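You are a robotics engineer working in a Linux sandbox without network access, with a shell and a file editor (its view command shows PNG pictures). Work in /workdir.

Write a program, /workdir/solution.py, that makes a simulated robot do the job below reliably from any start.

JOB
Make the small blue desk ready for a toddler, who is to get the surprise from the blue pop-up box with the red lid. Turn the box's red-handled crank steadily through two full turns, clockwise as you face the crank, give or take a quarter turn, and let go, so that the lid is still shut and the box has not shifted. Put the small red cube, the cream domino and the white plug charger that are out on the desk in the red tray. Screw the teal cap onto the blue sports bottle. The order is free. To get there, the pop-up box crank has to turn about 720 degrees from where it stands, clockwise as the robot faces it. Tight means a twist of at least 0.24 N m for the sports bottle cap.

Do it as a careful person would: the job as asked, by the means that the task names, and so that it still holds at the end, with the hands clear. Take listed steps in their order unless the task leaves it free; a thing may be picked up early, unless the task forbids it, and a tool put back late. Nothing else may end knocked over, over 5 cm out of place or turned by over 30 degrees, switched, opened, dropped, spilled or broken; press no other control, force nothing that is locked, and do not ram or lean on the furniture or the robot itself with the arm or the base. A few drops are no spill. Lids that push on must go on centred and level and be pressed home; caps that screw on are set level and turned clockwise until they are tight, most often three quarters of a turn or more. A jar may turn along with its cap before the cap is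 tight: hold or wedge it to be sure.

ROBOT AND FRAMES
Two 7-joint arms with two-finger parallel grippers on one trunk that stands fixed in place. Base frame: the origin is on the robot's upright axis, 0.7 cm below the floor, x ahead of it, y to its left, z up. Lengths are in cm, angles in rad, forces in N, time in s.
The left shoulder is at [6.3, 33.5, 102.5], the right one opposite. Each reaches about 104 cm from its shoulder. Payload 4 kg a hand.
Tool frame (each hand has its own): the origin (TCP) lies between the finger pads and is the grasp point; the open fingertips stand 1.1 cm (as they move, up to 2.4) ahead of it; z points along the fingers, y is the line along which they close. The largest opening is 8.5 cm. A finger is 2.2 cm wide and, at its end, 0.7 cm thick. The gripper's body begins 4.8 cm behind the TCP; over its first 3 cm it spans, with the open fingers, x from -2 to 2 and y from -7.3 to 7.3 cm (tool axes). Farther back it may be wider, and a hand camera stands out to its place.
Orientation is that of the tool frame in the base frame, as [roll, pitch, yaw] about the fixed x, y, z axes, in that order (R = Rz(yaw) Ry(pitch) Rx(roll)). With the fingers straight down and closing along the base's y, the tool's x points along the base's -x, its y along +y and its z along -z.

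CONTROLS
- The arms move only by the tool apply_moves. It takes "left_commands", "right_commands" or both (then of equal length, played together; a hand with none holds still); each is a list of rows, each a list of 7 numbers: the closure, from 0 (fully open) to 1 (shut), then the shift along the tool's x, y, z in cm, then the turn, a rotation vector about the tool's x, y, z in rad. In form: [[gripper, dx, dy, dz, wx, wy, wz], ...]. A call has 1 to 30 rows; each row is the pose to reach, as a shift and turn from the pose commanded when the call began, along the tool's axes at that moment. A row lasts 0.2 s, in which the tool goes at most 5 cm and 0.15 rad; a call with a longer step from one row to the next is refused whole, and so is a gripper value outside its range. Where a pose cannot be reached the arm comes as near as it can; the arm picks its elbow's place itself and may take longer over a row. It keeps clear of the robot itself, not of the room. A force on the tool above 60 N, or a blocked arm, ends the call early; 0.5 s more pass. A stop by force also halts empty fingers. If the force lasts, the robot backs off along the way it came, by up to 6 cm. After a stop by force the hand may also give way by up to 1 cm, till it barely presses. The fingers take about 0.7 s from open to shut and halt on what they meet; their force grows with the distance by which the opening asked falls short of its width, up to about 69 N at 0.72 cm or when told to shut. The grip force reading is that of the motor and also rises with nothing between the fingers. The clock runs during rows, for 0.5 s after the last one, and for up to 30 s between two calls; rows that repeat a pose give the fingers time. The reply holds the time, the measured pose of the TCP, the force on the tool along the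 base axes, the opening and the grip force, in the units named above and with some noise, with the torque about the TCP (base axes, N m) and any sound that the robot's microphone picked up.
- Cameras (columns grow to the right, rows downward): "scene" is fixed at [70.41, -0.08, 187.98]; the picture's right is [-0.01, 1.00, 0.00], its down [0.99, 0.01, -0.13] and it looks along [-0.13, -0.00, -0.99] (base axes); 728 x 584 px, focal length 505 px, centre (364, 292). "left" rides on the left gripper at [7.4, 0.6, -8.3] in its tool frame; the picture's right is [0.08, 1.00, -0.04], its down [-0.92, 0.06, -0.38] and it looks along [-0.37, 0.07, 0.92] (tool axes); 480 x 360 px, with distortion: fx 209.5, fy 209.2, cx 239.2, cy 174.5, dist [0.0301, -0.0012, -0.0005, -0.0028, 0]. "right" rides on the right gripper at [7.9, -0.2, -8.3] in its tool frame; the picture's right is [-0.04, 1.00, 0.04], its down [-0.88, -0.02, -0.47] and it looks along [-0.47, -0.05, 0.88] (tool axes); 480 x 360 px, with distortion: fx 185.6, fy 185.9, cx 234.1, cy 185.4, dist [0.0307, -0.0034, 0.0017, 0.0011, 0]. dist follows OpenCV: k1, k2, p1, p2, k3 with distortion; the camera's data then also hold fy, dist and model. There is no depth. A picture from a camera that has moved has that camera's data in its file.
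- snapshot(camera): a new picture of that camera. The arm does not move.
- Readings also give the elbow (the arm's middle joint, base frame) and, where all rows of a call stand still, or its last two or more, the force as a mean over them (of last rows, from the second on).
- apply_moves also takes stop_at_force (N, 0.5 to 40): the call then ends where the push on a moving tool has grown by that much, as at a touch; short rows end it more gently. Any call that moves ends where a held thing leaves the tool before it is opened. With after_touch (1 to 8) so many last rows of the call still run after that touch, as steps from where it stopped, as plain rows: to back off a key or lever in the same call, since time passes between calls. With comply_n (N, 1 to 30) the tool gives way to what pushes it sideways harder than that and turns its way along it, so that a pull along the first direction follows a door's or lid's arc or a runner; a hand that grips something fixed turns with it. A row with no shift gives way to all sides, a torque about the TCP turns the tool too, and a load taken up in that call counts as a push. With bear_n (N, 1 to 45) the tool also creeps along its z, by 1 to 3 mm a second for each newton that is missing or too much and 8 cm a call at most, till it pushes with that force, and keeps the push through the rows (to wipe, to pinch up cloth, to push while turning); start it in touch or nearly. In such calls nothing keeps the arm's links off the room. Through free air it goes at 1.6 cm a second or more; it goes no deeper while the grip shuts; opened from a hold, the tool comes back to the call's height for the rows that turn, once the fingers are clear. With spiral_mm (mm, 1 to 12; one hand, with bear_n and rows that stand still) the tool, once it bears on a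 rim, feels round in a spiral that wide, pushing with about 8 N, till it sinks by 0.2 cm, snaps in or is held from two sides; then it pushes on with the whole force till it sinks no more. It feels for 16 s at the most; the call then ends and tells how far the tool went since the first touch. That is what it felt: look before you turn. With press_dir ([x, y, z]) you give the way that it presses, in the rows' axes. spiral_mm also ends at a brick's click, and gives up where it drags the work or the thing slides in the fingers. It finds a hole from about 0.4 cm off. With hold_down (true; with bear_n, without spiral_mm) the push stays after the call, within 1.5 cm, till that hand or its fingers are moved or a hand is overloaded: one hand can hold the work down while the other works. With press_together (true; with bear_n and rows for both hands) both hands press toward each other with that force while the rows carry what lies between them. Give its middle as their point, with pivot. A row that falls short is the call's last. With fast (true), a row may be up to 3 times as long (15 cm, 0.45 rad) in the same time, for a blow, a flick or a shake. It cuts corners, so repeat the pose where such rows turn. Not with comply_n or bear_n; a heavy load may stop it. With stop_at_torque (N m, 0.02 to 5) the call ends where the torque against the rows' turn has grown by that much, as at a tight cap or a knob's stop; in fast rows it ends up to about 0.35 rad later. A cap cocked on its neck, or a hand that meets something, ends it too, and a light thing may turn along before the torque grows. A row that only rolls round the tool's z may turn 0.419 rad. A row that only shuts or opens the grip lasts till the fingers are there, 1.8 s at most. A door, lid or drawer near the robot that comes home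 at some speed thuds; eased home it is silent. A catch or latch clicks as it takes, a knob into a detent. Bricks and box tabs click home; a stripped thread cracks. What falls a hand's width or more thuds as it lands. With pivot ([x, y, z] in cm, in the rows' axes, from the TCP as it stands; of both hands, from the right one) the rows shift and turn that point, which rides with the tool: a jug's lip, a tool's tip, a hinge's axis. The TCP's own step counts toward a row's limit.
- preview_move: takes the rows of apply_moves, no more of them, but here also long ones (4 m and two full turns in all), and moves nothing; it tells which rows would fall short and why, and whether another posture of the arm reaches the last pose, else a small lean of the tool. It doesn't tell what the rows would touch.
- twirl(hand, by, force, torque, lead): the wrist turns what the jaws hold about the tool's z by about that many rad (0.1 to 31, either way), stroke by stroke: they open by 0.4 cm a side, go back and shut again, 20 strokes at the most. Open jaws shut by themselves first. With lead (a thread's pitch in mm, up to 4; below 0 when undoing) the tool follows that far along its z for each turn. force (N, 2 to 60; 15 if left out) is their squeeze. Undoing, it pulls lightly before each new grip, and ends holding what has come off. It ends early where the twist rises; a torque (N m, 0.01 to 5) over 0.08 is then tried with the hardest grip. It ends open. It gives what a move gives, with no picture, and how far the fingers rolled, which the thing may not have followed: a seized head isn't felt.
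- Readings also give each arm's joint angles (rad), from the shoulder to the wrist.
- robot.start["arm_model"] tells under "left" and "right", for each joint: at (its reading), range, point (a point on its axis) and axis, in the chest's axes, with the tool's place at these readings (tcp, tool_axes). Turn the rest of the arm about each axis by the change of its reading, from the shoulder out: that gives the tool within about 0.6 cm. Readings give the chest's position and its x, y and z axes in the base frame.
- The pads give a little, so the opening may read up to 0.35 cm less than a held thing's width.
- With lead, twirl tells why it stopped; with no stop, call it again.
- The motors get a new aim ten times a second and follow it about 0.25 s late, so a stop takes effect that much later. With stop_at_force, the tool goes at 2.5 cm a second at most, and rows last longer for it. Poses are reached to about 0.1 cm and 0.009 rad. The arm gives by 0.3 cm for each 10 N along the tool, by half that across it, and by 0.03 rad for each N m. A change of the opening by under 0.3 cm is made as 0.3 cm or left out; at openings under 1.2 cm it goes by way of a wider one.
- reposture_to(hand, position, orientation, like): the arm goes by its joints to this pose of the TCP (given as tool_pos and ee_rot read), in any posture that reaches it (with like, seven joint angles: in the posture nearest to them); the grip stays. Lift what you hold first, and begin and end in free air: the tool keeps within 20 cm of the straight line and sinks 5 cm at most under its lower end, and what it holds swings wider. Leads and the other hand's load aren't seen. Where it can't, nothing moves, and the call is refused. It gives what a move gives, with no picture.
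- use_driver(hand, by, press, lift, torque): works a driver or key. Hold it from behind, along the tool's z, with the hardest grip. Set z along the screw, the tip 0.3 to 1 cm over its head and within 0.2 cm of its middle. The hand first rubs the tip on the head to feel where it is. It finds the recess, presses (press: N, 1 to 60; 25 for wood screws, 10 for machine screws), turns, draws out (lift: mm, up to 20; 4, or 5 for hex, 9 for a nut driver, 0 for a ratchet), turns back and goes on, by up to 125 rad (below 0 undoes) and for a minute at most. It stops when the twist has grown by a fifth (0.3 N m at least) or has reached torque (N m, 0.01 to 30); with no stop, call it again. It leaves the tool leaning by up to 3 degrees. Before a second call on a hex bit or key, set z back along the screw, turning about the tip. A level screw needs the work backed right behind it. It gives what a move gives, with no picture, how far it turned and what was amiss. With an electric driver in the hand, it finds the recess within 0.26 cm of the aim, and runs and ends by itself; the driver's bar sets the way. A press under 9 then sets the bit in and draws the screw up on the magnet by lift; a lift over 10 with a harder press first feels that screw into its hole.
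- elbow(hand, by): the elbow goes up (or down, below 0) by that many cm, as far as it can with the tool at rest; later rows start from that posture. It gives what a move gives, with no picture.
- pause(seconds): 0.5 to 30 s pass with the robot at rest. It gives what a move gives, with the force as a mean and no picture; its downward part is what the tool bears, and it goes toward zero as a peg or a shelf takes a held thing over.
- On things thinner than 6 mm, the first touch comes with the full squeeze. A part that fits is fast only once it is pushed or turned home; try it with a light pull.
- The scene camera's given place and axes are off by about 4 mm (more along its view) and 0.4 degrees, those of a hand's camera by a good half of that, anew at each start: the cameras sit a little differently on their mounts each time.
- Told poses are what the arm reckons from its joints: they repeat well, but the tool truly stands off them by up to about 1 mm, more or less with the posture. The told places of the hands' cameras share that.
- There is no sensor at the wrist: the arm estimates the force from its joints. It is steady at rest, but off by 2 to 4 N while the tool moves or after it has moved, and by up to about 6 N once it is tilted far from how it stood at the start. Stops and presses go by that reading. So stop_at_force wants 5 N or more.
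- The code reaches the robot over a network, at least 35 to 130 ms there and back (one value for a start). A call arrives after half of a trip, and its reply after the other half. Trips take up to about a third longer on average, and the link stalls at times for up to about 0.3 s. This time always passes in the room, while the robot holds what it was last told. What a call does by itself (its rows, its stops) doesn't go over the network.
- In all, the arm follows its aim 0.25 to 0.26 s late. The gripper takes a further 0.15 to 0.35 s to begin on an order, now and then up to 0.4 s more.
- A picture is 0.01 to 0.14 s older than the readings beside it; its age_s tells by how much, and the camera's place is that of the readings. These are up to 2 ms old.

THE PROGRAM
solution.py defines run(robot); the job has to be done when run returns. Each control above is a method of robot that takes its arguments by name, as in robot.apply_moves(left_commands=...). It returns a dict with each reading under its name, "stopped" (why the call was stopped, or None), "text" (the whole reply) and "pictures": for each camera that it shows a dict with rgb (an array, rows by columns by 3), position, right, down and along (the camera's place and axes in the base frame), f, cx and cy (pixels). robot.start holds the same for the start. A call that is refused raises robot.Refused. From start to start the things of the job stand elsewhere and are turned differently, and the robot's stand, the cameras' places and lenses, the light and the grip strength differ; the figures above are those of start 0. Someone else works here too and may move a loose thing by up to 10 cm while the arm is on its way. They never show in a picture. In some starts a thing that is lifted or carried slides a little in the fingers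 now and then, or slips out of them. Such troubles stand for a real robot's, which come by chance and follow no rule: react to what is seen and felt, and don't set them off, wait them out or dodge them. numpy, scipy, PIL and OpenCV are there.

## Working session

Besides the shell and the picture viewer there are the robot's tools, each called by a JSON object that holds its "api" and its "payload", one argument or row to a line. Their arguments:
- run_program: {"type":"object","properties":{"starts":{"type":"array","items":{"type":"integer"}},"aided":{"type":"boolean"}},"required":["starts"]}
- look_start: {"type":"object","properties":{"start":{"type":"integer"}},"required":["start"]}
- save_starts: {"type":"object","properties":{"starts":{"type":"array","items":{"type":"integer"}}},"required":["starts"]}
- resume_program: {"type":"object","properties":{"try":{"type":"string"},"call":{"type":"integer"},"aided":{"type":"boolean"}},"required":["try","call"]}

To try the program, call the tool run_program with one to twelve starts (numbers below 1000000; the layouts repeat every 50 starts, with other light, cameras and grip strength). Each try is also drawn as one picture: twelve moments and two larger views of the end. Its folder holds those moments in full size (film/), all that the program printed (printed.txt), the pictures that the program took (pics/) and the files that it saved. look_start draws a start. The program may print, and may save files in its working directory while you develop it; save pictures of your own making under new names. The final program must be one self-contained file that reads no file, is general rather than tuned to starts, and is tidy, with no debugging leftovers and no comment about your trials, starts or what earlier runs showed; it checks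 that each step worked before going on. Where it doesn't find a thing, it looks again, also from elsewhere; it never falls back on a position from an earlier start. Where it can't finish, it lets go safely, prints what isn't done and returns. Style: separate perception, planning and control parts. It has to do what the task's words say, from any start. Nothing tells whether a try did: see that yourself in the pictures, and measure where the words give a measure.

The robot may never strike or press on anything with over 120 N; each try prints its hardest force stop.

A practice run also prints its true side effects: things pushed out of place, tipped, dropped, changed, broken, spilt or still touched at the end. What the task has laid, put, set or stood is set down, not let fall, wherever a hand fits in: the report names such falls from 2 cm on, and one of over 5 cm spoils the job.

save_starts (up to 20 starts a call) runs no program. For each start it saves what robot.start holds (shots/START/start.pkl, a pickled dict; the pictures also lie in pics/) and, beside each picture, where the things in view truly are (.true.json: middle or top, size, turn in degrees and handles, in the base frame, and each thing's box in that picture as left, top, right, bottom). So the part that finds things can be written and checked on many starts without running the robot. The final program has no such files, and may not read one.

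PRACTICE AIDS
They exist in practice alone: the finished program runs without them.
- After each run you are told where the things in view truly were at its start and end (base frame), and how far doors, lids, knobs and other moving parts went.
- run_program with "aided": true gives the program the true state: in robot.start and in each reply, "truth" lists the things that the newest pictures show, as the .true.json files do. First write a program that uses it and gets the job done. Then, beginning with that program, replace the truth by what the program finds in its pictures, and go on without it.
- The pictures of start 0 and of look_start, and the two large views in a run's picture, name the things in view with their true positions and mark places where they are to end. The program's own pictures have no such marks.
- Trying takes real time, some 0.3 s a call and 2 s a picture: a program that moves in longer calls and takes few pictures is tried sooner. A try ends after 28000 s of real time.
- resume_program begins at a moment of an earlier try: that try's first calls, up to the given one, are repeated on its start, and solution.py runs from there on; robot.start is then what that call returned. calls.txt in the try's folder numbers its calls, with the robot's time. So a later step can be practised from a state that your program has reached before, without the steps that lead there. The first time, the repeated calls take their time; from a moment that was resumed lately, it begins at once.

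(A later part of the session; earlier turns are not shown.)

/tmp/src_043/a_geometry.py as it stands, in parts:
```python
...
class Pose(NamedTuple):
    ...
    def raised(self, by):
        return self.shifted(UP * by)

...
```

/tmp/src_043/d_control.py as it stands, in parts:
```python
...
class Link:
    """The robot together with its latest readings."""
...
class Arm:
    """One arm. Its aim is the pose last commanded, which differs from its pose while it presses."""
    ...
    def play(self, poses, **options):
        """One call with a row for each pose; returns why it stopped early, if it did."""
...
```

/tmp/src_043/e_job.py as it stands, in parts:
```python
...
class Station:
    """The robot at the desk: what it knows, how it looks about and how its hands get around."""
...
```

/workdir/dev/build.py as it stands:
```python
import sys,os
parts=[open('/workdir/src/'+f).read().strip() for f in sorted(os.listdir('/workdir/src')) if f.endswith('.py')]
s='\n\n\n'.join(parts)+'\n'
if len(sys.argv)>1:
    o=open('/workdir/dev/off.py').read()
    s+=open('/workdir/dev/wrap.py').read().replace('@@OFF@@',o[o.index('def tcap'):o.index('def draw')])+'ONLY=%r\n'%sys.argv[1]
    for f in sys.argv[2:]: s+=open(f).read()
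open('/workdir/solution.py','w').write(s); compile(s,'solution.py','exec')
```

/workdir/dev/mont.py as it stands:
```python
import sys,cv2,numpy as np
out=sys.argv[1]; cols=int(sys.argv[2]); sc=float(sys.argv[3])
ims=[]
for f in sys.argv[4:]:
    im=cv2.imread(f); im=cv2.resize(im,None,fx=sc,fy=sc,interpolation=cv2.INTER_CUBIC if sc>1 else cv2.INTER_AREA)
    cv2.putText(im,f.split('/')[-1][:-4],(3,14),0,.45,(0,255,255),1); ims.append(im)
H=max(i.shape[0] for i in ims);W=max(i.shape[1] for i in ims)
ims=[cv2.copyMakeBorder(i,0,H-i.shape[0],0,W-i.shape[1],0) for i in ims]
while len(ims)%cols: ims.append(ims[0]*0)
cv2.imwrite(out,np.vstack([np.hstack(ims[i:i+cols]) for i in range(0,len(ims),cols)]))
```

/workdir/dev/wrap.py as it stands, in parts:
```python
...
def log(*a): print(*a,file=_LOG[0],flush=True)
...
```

{"api": "resume_program", "payload": {
  "try": "044_start49",
  "call": 161,
  "aided": true
}}

```text
start 49: the program ran to its end; ended at 344 s after 40 calls; force stops 0; side effects: sports bottle is still touched; sports bottle/cap is still touched; picture: runs/048_start49/film.png
truly, at the start (base frame, cm): pop-up box crank middle [48.9, -7.5, 79.0], turned to 0.0 degrees (shut 0.0, open 360.0); cube block middle [51.0, 8.2, 71.0], turned -121.0 degrees; domino tray middle [60.7, 16.9, 70.8], turned -179.0 degrees; domino middle [65.5, 3.6, 70.0], turned 25.0 degrees; domino tray top [60.7, 16.9, 70.0], turned -179.0 degrees; plug charger middle [62.6, 26.1, 70.7], turned 178.0 degrees; sports bottle middle [82.4, -33.3, 81.8], turned -46.0 degrees; pop-up box lid middle [57.5, -8.2, 82.5], turned to 0.5 degrees (shut 0.0, open 115.0)
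truly, at the end (base frame, cm): pop-up box crank middle [48.9, -7.5, 79.0], turned to 0.0 degrees (shut 0.0, open 360.0); cube block middle [60.6, 16.7, 71.3], turned 1.0 degrees; domino tray middle [60.7, 16.9, 70.8], turned -179.0 degrees; domino middle [56.1, 16.6, 70.4], turned 91.0 degrees; domino tray top [60.7, 16.9, 70.0], turned -179.0 degrees; plug charger middle [64.9, 16.7, 71.1], turned 76.0 degrees; sports bottle middle [86.0, -19.8, 81.8], turned -47.0 degrees; sports bottle cap middle [85.8, -19.9, 96.3], turned -153.0 degrees; pop-up box lid middle [57.5, -8.2, 82.5], turned to 0.0 degrees (shut 0.0, open 115.0); small desk middle [70.6, -3.3, 35.2], turned -95.0 degrees; pop-up box middle [57.5, -8.4, 75.9], turned 175.0 degrees; router middle [83.1, 17.3, 77.9], turned -92.0 degrees
truly, parts that move: pop-up box crank turns from 0 (shut) to 360 (open) degrees: 0 at the start, 0 to 0 on the way, 0 at the end; pop-up box lid turns from 0 (shut) to 115 (open) degrees: 0.5 at the start, 0 to 0.5 on the way, 0 at the end
```

```bash
cd /workdir && cp /tmp/solution_044.py solution.py; grep '^>>' runs/048_start49/log.txt | sed 's/, / /g'
```

```text
>> start R [85.58 -20.16 97.66] [-3.6 0.2 -2.9] [0.01 -0.65 -0.27] L [3.6 1.7 12.8] cap [ 86.07 -19.86  95.1 ] 1 
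>> 98.90 R [85.6 -20.2 97.87] [-2.0 -0.4 -1.4] [0.08 -0.53 -0.12] L [-0.2 4.6 12.0] cap [ 86.17 -19.96  95.2 ] 1  row 1 (right hand): the force on the tool changed by as much as 
>> 98.75 R [85.67 -19.91 98.6] [-2.8 1.6 -0.2] [-0.21 -0.67 -0.29] L [2.8 2.5 11.7] cap [ 86.17 -19.66  96.  ] 1 
>> 98.60 R [85.66 -19.95 98.49] [-1.0 1.1 -0.8] [-0.09 -0.32 -0.16] L [1.2 4.3 12.1] cap [ 86.17 -19.66  95.9 ] 1  row 2 (right hand): the force on the tool changed by as much as 
>> 98.45 R [85.58 -19.89 98.43] [-0.2 0.2 -0.3] [-0.04 -0.17 -0.08] L [3.8 1.6 10.5] cap [ 86.07 -19.66  95.9 ] 1 
>> 98.30 R [85.55 -19.96 98.24] [-0.1 -0.8 0.2] [0.01 -0.08 0.03] L [4.8 1.6 11.3] cap [ 86.07 -19.76  95.7 ] 1 
>> 98.15 R [85.53 -19.97 98.14] [-1.3 -0.2 0.6] [-0.06 -0.17 -0.03] L [4.8 1.4 11.6] cap [ 86.07 -19.66  95.6 ] 1 
>> 98.00 R [85.55 -19.95 98.0] [-1.5 0.6 -0.6] [-0.13 -0.27 -0.08] L [5.0 1.7 11.7] cap [ 86.07 -19.66  95.4 ] 1 
>> 97.85 R [85.52 -19.94 97.82] [-1.6 -0.5 -1.4] [0.04 -0.31 -0.03] L [5.1 1.1 11.1] cap [ 86.07 -19.66  95.2 ] 1 
>> 97.70 R [85.53 -19.98 97.78] [-0.8 0.2 -0.9] [-0.06 -0.14 -0.13] L [5.4 1.1 11.0] cap [ 86.07 -19.76  95.2 ] 1 
>> 97.55 R [85.53 -20.0 97.59] [0.8 0.2 -0.7] [-0.12 0.07 -0.05] L [5.6 1.2 11.2] cap [ 86.07 -19.76  95.  ] 1 
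>> 97.40 R [85.53 -19.97 97.41] [-1.2 -0.1 -0.4] [-0.07 -0.19 -0.09] L [5.7 1.0 11.7] cap [ 86.07 -19.66  94.8 ] 1 
>> 97.25 R [85.5 -19.98 97.34] [-1.6 -1.1 -0.8] [0.08 -0.28 -0.03] L [5.3 1.4 11.4] cap [ 85.97 -19.66  94.7 ] 1 
>> 97.10 R [85.47 -19.95 97.18] [-2.2 -0.7 -0.9] [0.02 -0.34 -0.08] L [5.6 1.1 11.3] cap [ 85.97 -19.66  94.6 ] 1 
>> 96.95 R [85.53 -19.92 96.99] [-2.5 0.7 -0.4] [-0.11 -0.43 -0.22] L [5.3 1.5 11.2] cap [ 86.07 -19.66  94.4 ] 1 
>> 98.90 R [85.36 -20.18 98.94] [-1.3 0.9 -0.5] [-0.13 -0.27 -0.23] L [6.2 0.8 11.4] cap [ 85.87 -19.96  96.3 ] 1 
>> 98.75 R [85.32 -20.16 98.79] [-0.6 0.7 -0.2] [-0.14 -0.2 -0.15] L [5.6 1.3 11.5] cap [ 85.87 -19.86  96.2 ] 1 
>> 98.60 R [85.31 -20.15 98.6] [-2.4 -0.2 -0.9] [0.0 -0.47 -0.12] L [5.4 1.5 11.2] cap [ 85.77 -19.86  96.  ] 1 
>> 98.45 R [85.33 -20.12 98.51] [-0.8 1.7 0.1] [-0.3 -0.21 -0.19] L [5.1 1.7 11.5] cap [ 85.87 -19.86  95.9 ] 1 
>> 98.30 R [85.28 -20.15 98.37] [-0.1 0.6 -1.3] [-0.12 -0.22 -0.04] L [5.7 1.2 11.5] cap [ 85.77 -19.86  95.8 ] 1 
>> 98.15 R [85.33 -20.2 98.15] [-0.1 0.6 -2.1] [-0.07 -0.28 -0.07] L [5.1 1.7 11.3] cap [ 85.87 -19.96  95.6 ] 1 
>> 98.00 R [85.33 -20.16 98.06] [0.5 1.0 -0.5] [-0.19 -0.03 -0.17] L [6.5 1.1 10.9] cap [ 85.87 -19.86  95.5 ] 1 
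>> 97.85 R [85.32 -20.14 97.87] [0.2 -0.2 -1.1] [-0.04 -0.12 -0.08] L [7.0 0.5 11.1] cap [ 85.87 -19.86  95.3 ] 1 
>> 97.70 R [85.27 -20.15 97.79] [-1.2 -1.5 -2.0] [0.15 -0.35 -0.05] L [6.2 1.2 10.7] cap [ 85.77 -19.86  95.2 ] 1 
>> 97.55 R [85.28 -20.15 97.61] [-0.5 1.6 0.7] [-0.31 -0.07 -0.21] L [6.5 0.6 11.1] cap [ 85.77 -19.86  95.  ] 1 
>> 97.40 R [85.31 -20.12 97.49] [-0.2 1.1 -0.6] [-0.21 -0.2 -0.14] L [5.5 1.0 9.8] cap [ 85.87 -19.86  94.9 ] 1 
>> 97.25 R [85.3 -20.14 97.28] [-1.5 1.3 -1.0] [-0.18 -0.3 -0.19] L [4.8 1.4 9.8] cap [ 85.77 -19.86  94.7 ] 1 
>> 97.10 R [85.27 -20.12 97.15] [-0.3 0.3 -0.4] [-0.06 -0.16 -0.05] L [6.3 0.1 11.6] cap [ 85.77 -19.86  94.5 ] 1 
>> 96.95 R [85.28 -20.18 96.96] [-0.6 0.6 0.3] [-0.21 -0.14 -0.06] L [6.2 0.0 11.2] cap [ 85.77 -19.96  94.4 ] 1 
>> up R [85.5 -20.05 99.04] [-1.6 1.3 -1.6] [-0.05 -0.34 -0.19] L [5.4 0.8 10.9] cap [ 85.97 -19.76  96.5 ] 1 
>> down R [85.46 -20.05 96.32] [-1.3 0.0 -0.3] [-0.02 -0.25 -0.04] L [1.8 2.1 11.8] cap [ 85.97 -19.76  93.7 ] 1 
>> up R [85.48 -20.03 99.02] [-0.4 0.5 1.6] [-0.19 0.03 -0.13] L [5.7 -1.4 11.4] cap [ 85.97 -19.76  96.5 ] 1 
>> down R [85.51 -19.99 96.32] [-1.3 1.1 -0.8] [-0.11 -0.24 -0.1] L [4.9 -0.6 12.1] cap [ 85.97 -19.76  93.7 ] 1 
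>> up R [85.52 -20.04 99.05] [-0.1 -0.7 0.8] [0.02 0.05 0.06] L [3.5 -0.1 11.2] cap [ 85.97 -19.76  96.5 ] 1 
>> down R [85.49 -20.02 96.27] [-1.2 1.4 0.6] [-0.21 -0.09 -0.17] L [3.3 -0.7 10.8] cap [ 85.97 -19.76  93.7 ] 1 
>> up R [85.52 -20.07 99.01] [-1.3 -0.2 -0.2] [0.03 -0.09 -0.16] L [2.5 -0.3 11.1] cap [ 85.97 -19.76  96.5 ] 1 
>> down R [85.52 -20.02 96.28] [-1.6 1.4 -0.7] [-0.17 -0.2 -0.11] L [2.2 1.4 10.8] cap [ 86.07 -19.76  93.7 ] 1 
```

```bash
cd /workdir && p=runs/044_start49/pics; python3 dev/mont.py v/s49c.png 3 1.3 $p/189_right.png $p/434_right.png $p/433_left.png; cat $p/189_right.json; echo; cat runs/045_start49/pics/197_right.json
```

```text
{"position": [78.88, -28.88, 108.65], "right": [0.5441, -0.8379, 0.0433], "down": [-0.8084, -0.5374, -0.2405], "along": [0.2247, 0.0958, -0.9697], "f": 190.1, "cx": 248.7, "cy": 180.7, "fy": 190.4, "dist": [0.0779, -0.0248, -0.0005, -0.0003, 0], "model": "radial", "age_s": 0.092}
{"position": [86.89, -19.4, 108.44], "right": [0.5488, -0.8344, 0.0506], "down": [-0.8028, -0.543, -0.2464], "along": [0.2331, 0.0946, -0.9679], "f": 190.1, "cx": 248.7, "cy": 180.7, "fy": 190.4, "dist": [0.0779, -0.0248, -0.0005, -0.0003, 0], "model": "radial", "age_s": 0.087}
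```

View /workdir/v/s49c.png

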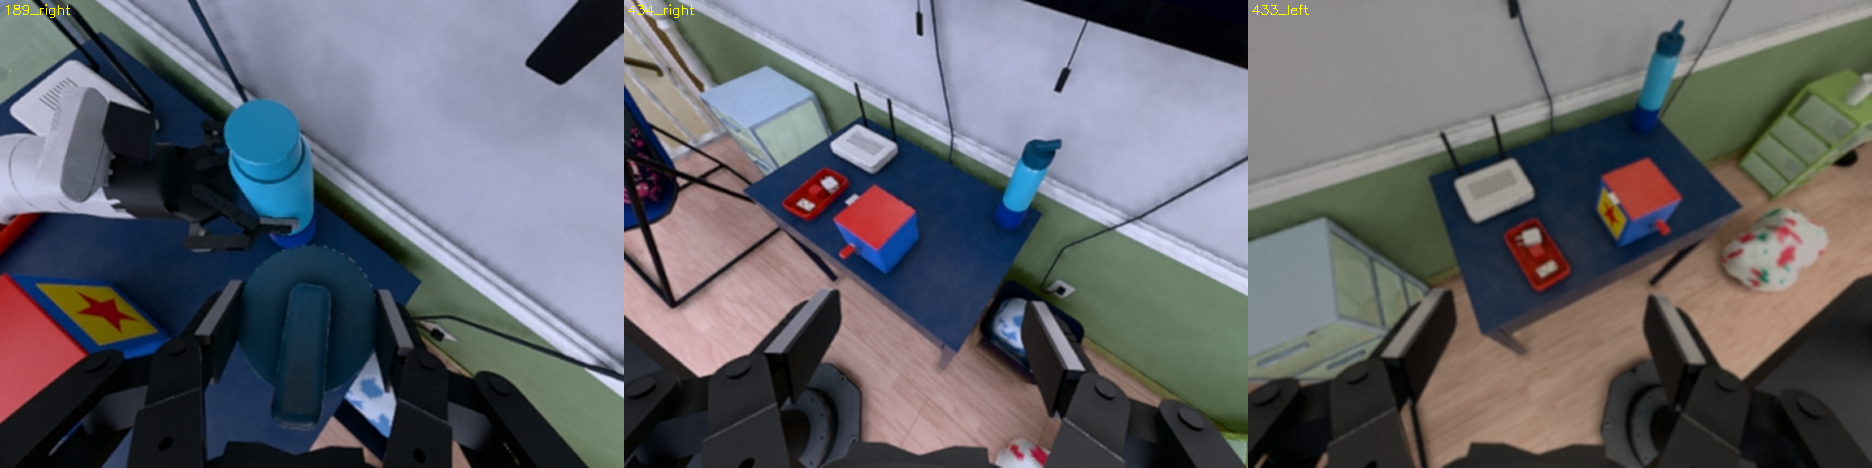

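```bash
cd /workdir && python3 - <<'EOF'
import json,numpy as np,cv2
def ray(f,u,v):
    j=json.load(open(f'runs/044_start49/pics/{f}.json'))
    K=np.array([[j['f'],0,j['cx']],[0,j['fy'],j['cy']],[0,0,1]])
    x,y=cv2.undistortPoints(np.array([[[u,v]]],float),K,np.array(j['dist']))[0,0]
    d=x*np.array(j['right'])+y*np.array(j['down'])+np.array(j['along'])
    return np.array(j['position']),d/np.linalg.norm(d)
def tri(*R):
    A=sum(np.eye(3)-np.outer(d,d) for p,d in R); b=sum((np.eye(3)-np.outer(d,d))@p for p,d in R)
    x=np.linalg.solve(A,b); return x.round(1),[round(np.linalg.norm(np.cross(x-p,d)),2) for p,d in R]
print(tri(ray('189_right',418,58),ray('434_right',334.6,70.8)))
print(tri(ray('433_left',(1514-1248)/1.3,17/1.3),ray('434_right',(920-624)/1.3,35/1.3)))
EOF
grep -n -i "wall\|screen\|cable" src/*.py | head -20; sed -n '/def obstacles/,/^$/p' src/a_geometry.py
```

```text
(array([ 90.9, -31.9, 100.9]), [np.float64(0.27), np.float64(0.27)])
(array([ 93.3,   1.1, 101.8]), [np.float64(0.15), np.float64(0.15)])
src/a_geometry.py:239:    WALL = 0.45
src/a_geometry.py:246:                     (length - 2 * self.WALL, width - 2 * self.WALL, height - self.FLOOR),
src/a_geometry.py:251:        walls = []
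src/a_geometry.py:253:            walls += [((side * (length - self.WALL), 0, 0), (self.WALL, width, height)),
src/a_geometry.py:254:                      ((0, side * (width - self.WALL), 0), (length, self.WALL, height))]
src/a_geometry.py:255:        return [Solid(self.outer.to_base(at), size, self.outer.yaw) for at, size in walls]
src/a_geometry.py:352:    WALL_HEIGHT, FULL_HEIGHT, SPOUT_REACH, SPOUT_WIDTH = 0.42, 0.815, 0.59, 0.25
src/a_geometry.py:357:    def wall(self):
src/a_geometry.py:358:        return Solid(self.foot, tuple(np.multiply((1, 1, self.WALL_HEIGHT), self.width)),
src/a_geometry.py:364:        foot = np.multiply((self.SPOUT_REACH - length / 2, 0, self.WALL_HEIGHT), self.width)
src/a_geometry.py:365:        size = np.multiply((length, self.SPOUT_WIDTH, self.FULL_HEIGHT - self.WALL_HEIGHT), self.width)
src/a_geometry.py:366:        return Solid(self.wall.to_base(foot), tuple(size), self.yaw)
src/a_geometry.py:372:        return self.wall.to_base(np.multiply(own, self.width))
src/a_geometry.py:438:        """The wall behind the desk and the screen that hangs out from it."""
src/a_geometry.py:440:        wall = self.desk.to_base((depth / 2 + 12, 0, 0))
src/a_geometry.py:441:        screen = self.desk.to_base((0.42 * depth + 10, 0, height + 0.93 * depth))
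src/a_geometry.py:442:        return [Solid(foot, (20, 3 * width, 200), self.desk.yaw) for foot in (wall, screen)]
src/b_perception.py:471:    values, support, _ = fit_outline(views, colour, lambda v: [make(v).wall.corners(), make(v).spout_corners()],
src/c_planning.py:489:    """Grasps of the cap's wall that keep the fingers off its spout, with their costs."""
src/c_planning.py:574:        strokes = stroke_azimuths(other_side(side), seated.wall.middle,
    def obstacles(self, *but):
        """Everything on and over the desk except the things named; the box gets a wider berth."""
        solids = self.room() + self.clutter
        for name in ("box", "tray", "bottle", "cap"):
            thing = getattr(self, name)
            if thing is not None and name not in but:
                solids += [each.grown(0.6 * (name == "box")) for each in thing.solids()]
        return solids + [item.whole for name, item in self.items.items() if name not in but]
```

```bash
cd /workdir && cat > dev/exp_spike.py <<'EOF'

def _run(robot):
    st=Station(robot); arm=st.arms['right']; arm.closure=1.0
def run(robot):
    _LOG[0]=open('log.txt','w')
    link=Link(robot); arm=Arm(link,'right'); arm.closure=1.0
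    def show(tag,stopped=None):
        F=link.readings
        T={t['name']:t for t in F.get('truth') or []}
        c=T.get('sports bottle cap')
        log('>>',tag,F['clock'],'R',F['right_tool_pos'],F['right_ee_rot'],F['right_wrist_force'],F['right_ft_torque'],F['right_gripper_width'],'L',F['left_wrist_force'],'cap',c and (c['centre'],c['tilt']),(stopped or '')[10:85])
    show('start')
    p0=arm.pose
    for i in range(3): show('still',arm.play([p0]))
    show('down',arm.play([p0.raised(-z) for z in np.arange(.24,1.95,.24)],stop_at_force=6.0))
EOF
python3 dev/build.py c dev/exp_spike.py
```

```text
(no output)
```

{"api": "resume_program", "payload": {
  "try": "044_start49",
  "call": 162,
  "aided": true
}}

```text
start 49: the program ran to its end; ended at 300 s after 4 calls; force stops 1, the hardest at 84 N; side effects: sports bottle is still touched; sports bottle/cap is still touched; picture: runs/049_start49/film.png
truly, at the start (base frame, cm): pop-up box crank middle [48.9, -7.5, 79.0], turned to 0.0 degrees (shut 0.0, open 360.0); cube block middle [51.0, 8.2, 71.0], turned -121.0 degrees; domino tray middle [60.7, 16.9, 70.8], turned -179.0 degrees; domino middle [65.5, 3.6, 70.0], turned 25.0 degrees; domino tray top [60.7, 16.9, 70.0], turned -179.0 degrees; plug charger middle [62.6, 26.1, 70.7], turned 178.0 degrees; sports bottle middle [82.4, -33.3, 81.8], turned -46.0 degrees; pop-up box lid middle [57.5, -8.2, 82.5], turned to 0.5 degrees (shut 0.0, open 115.0)
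truly, at the end (base frame, cm): pop-up box crank middle [48.9, -7.5, 79.0], turned to 0.0 degrees (shut 0.0, open 360.0); cube block middle [60.6, 16.7, 71.3], turned 1.0 degrees; domino tray middle [60.7, 16.9, 70.8], turned -179.0 degrees; domino middle [56.1, 16.6, 70.4], turned 91.0 degrees; domino tray top [60.7, 16.9, 70.0], turned -179.0 degrees; plug charger middle [64.9, 16.7, 71.1], turned 76.0 degrees; sports bottle middle [86.0, -19.8, 81.8], turned -47.0 degrees; sports bottle cap middle [85.9, -19.9, 95.5], turned -153.0 degrees; pop-up box lid middle [57.5, -8.2, 82.5], turned to 0.0 degrees (shut 0.0, open 115.0); small desk middle [70.6, -3.3, 35.2], turned -95.0 degrees; pop-up box middle [57.5, -8.4, 75.9], turned 175.0 degrees; router middle [83.1, 17.3, 77.9], turned -92.0 degrees
truly, parts that move: pop-up box crank turns from 0 (shut) to 360 (open) degrees: 0 at the start, 0 to 0 on the way, 0 at the end; pop-up box lid turns from 0 (shut) to 115 (open) degrees: 0.5 at the start, 0 to 0.5 on the way, 0 at the end
```

```bash
cd /workdir && grep '^>>' runs/049_start49/log.txt | sed 's/, / /g'; sed -i 's/for i in range(3): show/for i in range(0): show/' dev/exp_spike.py; python3 dev/build.py c dev/exp_spike.py
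```

```text
>> start 295.8 R [85.67 -20.16 97.26] [3.131 -0.616 0.527] [4.6 3.3 0.6] [-0.42 0.28 -0.09] 6.27 L [-0.2 5.8 15.8] cap ([85.9 -20.0 97.3] 1) 
>> still 296.6 R [85.62 -20.03 97.25] [3.131 -0.609 0.529] [-0.4 1.7 -0.5] [-0.25 -0.1 -0.12] 6.27 L [-0.7 2.2 -1.1] cap ([85.8 -19.9 97.3] 0)  row 1 (right hand): the force on the tool passed its limit at 84 N (the re
>> still 297.4 R [85.57 -20.14 97.38] [3.136 -0.625 0.527] [0.1 0.6 -0.3] [-0.13 -0.05 -0.09] 6.27 L [1.1 1.4 -0.9] cap ([85.8 -20.0 97.4] 1) 
>> still 298.2 R [85.57 -20.12 97.39] [3.137 -0.625 0.529] [0.3 0.6 -0.4] [-0.14 -0.04 -0.09] 6.27 L [0.2 2.3 -0.9] cap ([85.8 -20.0 97.4] 1) 
>> down 300.4 R [85.69 -20.06 95.44] [3.137 -0.625 0.529] [-1.7 0.5 -0.4] [-0.13 -0.33 -0.11] 6.27 L [-0.3 2.8 -0.9] cap ([85.9 -19.9 95.5] 1) 
```

{"api": "resume_program", "payload": {
  "try": "044_start49",
  "call": 162,
  "aided": true
}}

```text
start 49: the program ran to its end; ended at 297 s after 1 calls; force stops 1, the hardest at 84 N; side effects: sports bottle is still touched; sports bottle/cap is still touched; picture: runs/050_start49/film.png
truly, at the start (base frame, cm): pop-up box crank middle [48.9, -7.5, 79.0], turned to 0.0 degrees (shut 0.0, open 360.0); cube block middle [51.0, 8.2, 71.0], turned -121.0 degrees; domino tray middle [60.7, 16.9, 70.8], turned -179.0 degrees; domino middle [65.5, 3.6, 70.0], turned 25.0 degrees; domino tray top [60.7, 16.9, 70.0], turned -179.0 degrees; plug charger middle [62.6, 26.1, 70.7], turned 178.0 degrees; sports bottle middle [82.4, -33.3, 81.8], turned -46.0 degrees; pop-up box lid middle [57.5, -8.2, 82.5], turned to 0.5 degrees (shut 0.0, open 115.0)
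truly, at the end (base frame, cm): pop-up box crank middle [48.9, -7.5, 79.0], turned to 0.0 degrees (shut 0.0, open 360.0); cube block middle [60.6, 16.7, 71.3], turned 1.0 degrees; domino tray middle [60.7, 16.9, 70.8], turned -179.0 degrees; domino middle [56.1, 16.6, 70.4], turned 91.0 degrees; domino tray top [60.7, 16.9, 70.0], turned -179.0 degrees; plug charger middle [64.9, 16.7, 71.1], turned 76.0 degrees; sports bottle middle [86.0, -19.8, 81.8], turned -47.0 degrees; sports bottle cap middle [85.8, -19.9, 97.2], turned -153.0 degrees; pop-up box lid middle [57.5, -8.2, 82.5], turned to 0.0 degrees (shut 0.0, open 115.0); small desk middle [70.6, -3.3, 35.2], turned -95.0 degrees; pop-up box middle [57.5, -8.4, 75.9], turned 175.0 degrees; router middle [83.1, 17.3, 77.9], turned -92.0 degrees
truly, parts that move: pop-up box crank turns from 0 (shut) to 360 (open) degrees: 0 at the start, 0 to 0 on the way, 0 at the end; pop-up box lid turns from 0 (shut) to 115 (open) degrees: 0.5 at the start, 0 to 0.5 on the way, 0 at the end
```

```bash
cd /workdir && cp /tmp/solution_044.py solution.py; grep '^>>' runs/050_start49/log.txt | sed 's/, / /g'
```

```text
>> start 295.8 R [85.67 -20.16 97.26] [3.131 -0.616 0.527] [4.6 3.3 0.6] [-0.42 0.28 -0.09] 6.27 L [-0.2 5.8 15.8] cap ([85.9 -20.0 97.3] 1) 
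>> down 296.6 R [85.61 -20.05 97.24] [3.131 -0.609 0.529] [-0.4 1.7 -0.5] [-0.25 -0.1 -0.12] 6.27 L [-0.7 2.2 -1.1] cap ([85.8 -19.9 97.3] 0)  row 1 (right hand): the force on the tool passed its limit at 84 N (the re
```

```bash
cd /workdir && python3 dev/build.py && md5sum solution.py runs/044_start38/solution.py runs/044_start49/solution.py && grep -n -i -E "truth|pickle|open\(|imwrite|\.save|json|debug|TODO|trial|earlier run|start [0-9]|practice" solution.py; grep -n "print(" solution.py; sed -n 1,32p solution.py; cat runs/044_start*/printed.txt | sort | uniq -c
```

```text
a86130ff84034656426d4f6cff6d2b11  solution.py
a86130ff84034656426d4f6cff6d2b11  runs/044_start38/solution.py
a86130ff84034656426d4f6cff6d2b11  runs/044_start49/solution.py
2852:            print(f"Setback in {task}: {setback}.")
2867:        print(f"Stopped: {setback}.")
2869:    print(f"Not done: {'; '.join(undone)}." if undone else "The desk is ready.")
"""Make the small blue desk ready for a toddler.

The cube, the domino and the charger go into the tray, the cap is screwed onto
the bottle, and the crank of the pop-up box is turned twice.

The file has five parts: geometry, perception, planning, control and the job.
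Lengths are in cm and angles in rad, in the robot's base frame.
"""
from contextlib import ExitStack, contextmanager, suppress
from dataclasses import dataclass, field, replace
from functools import cached_property, lru_cache
from itertools import islice, product
from typing import NamedTuple, Optional

import cv2
import numpy as np
from scipy import ndimage
from scipy.sparse.csgraph import dijkstra
from scipy.spatial.distance import cdist
from scipy.spatial.transform import Rotation

# =============================================================================
# Geometry: poses, solids and the things on the desk
# =============================================================================

DEG = np.pi / 180
UP = np.array([0.0, 0.0, 1.0])
ITEM_NAMES = ("domino", "charger", "cube")
LOOSE_THINGS = frozenset({"tray", "bottle", "cap", *ITEM_NAMES})


def heading(angle):
      1 Setback in putting the domino in the tray: the domino isn't where it was.
      3 Setback in screwing the cap onto the bottle: the bottle slid in the fingers.
      1 Setback in screwing the cap onto the bottle: the cap's thread didn't catch.
     12 The desk is ready.
```

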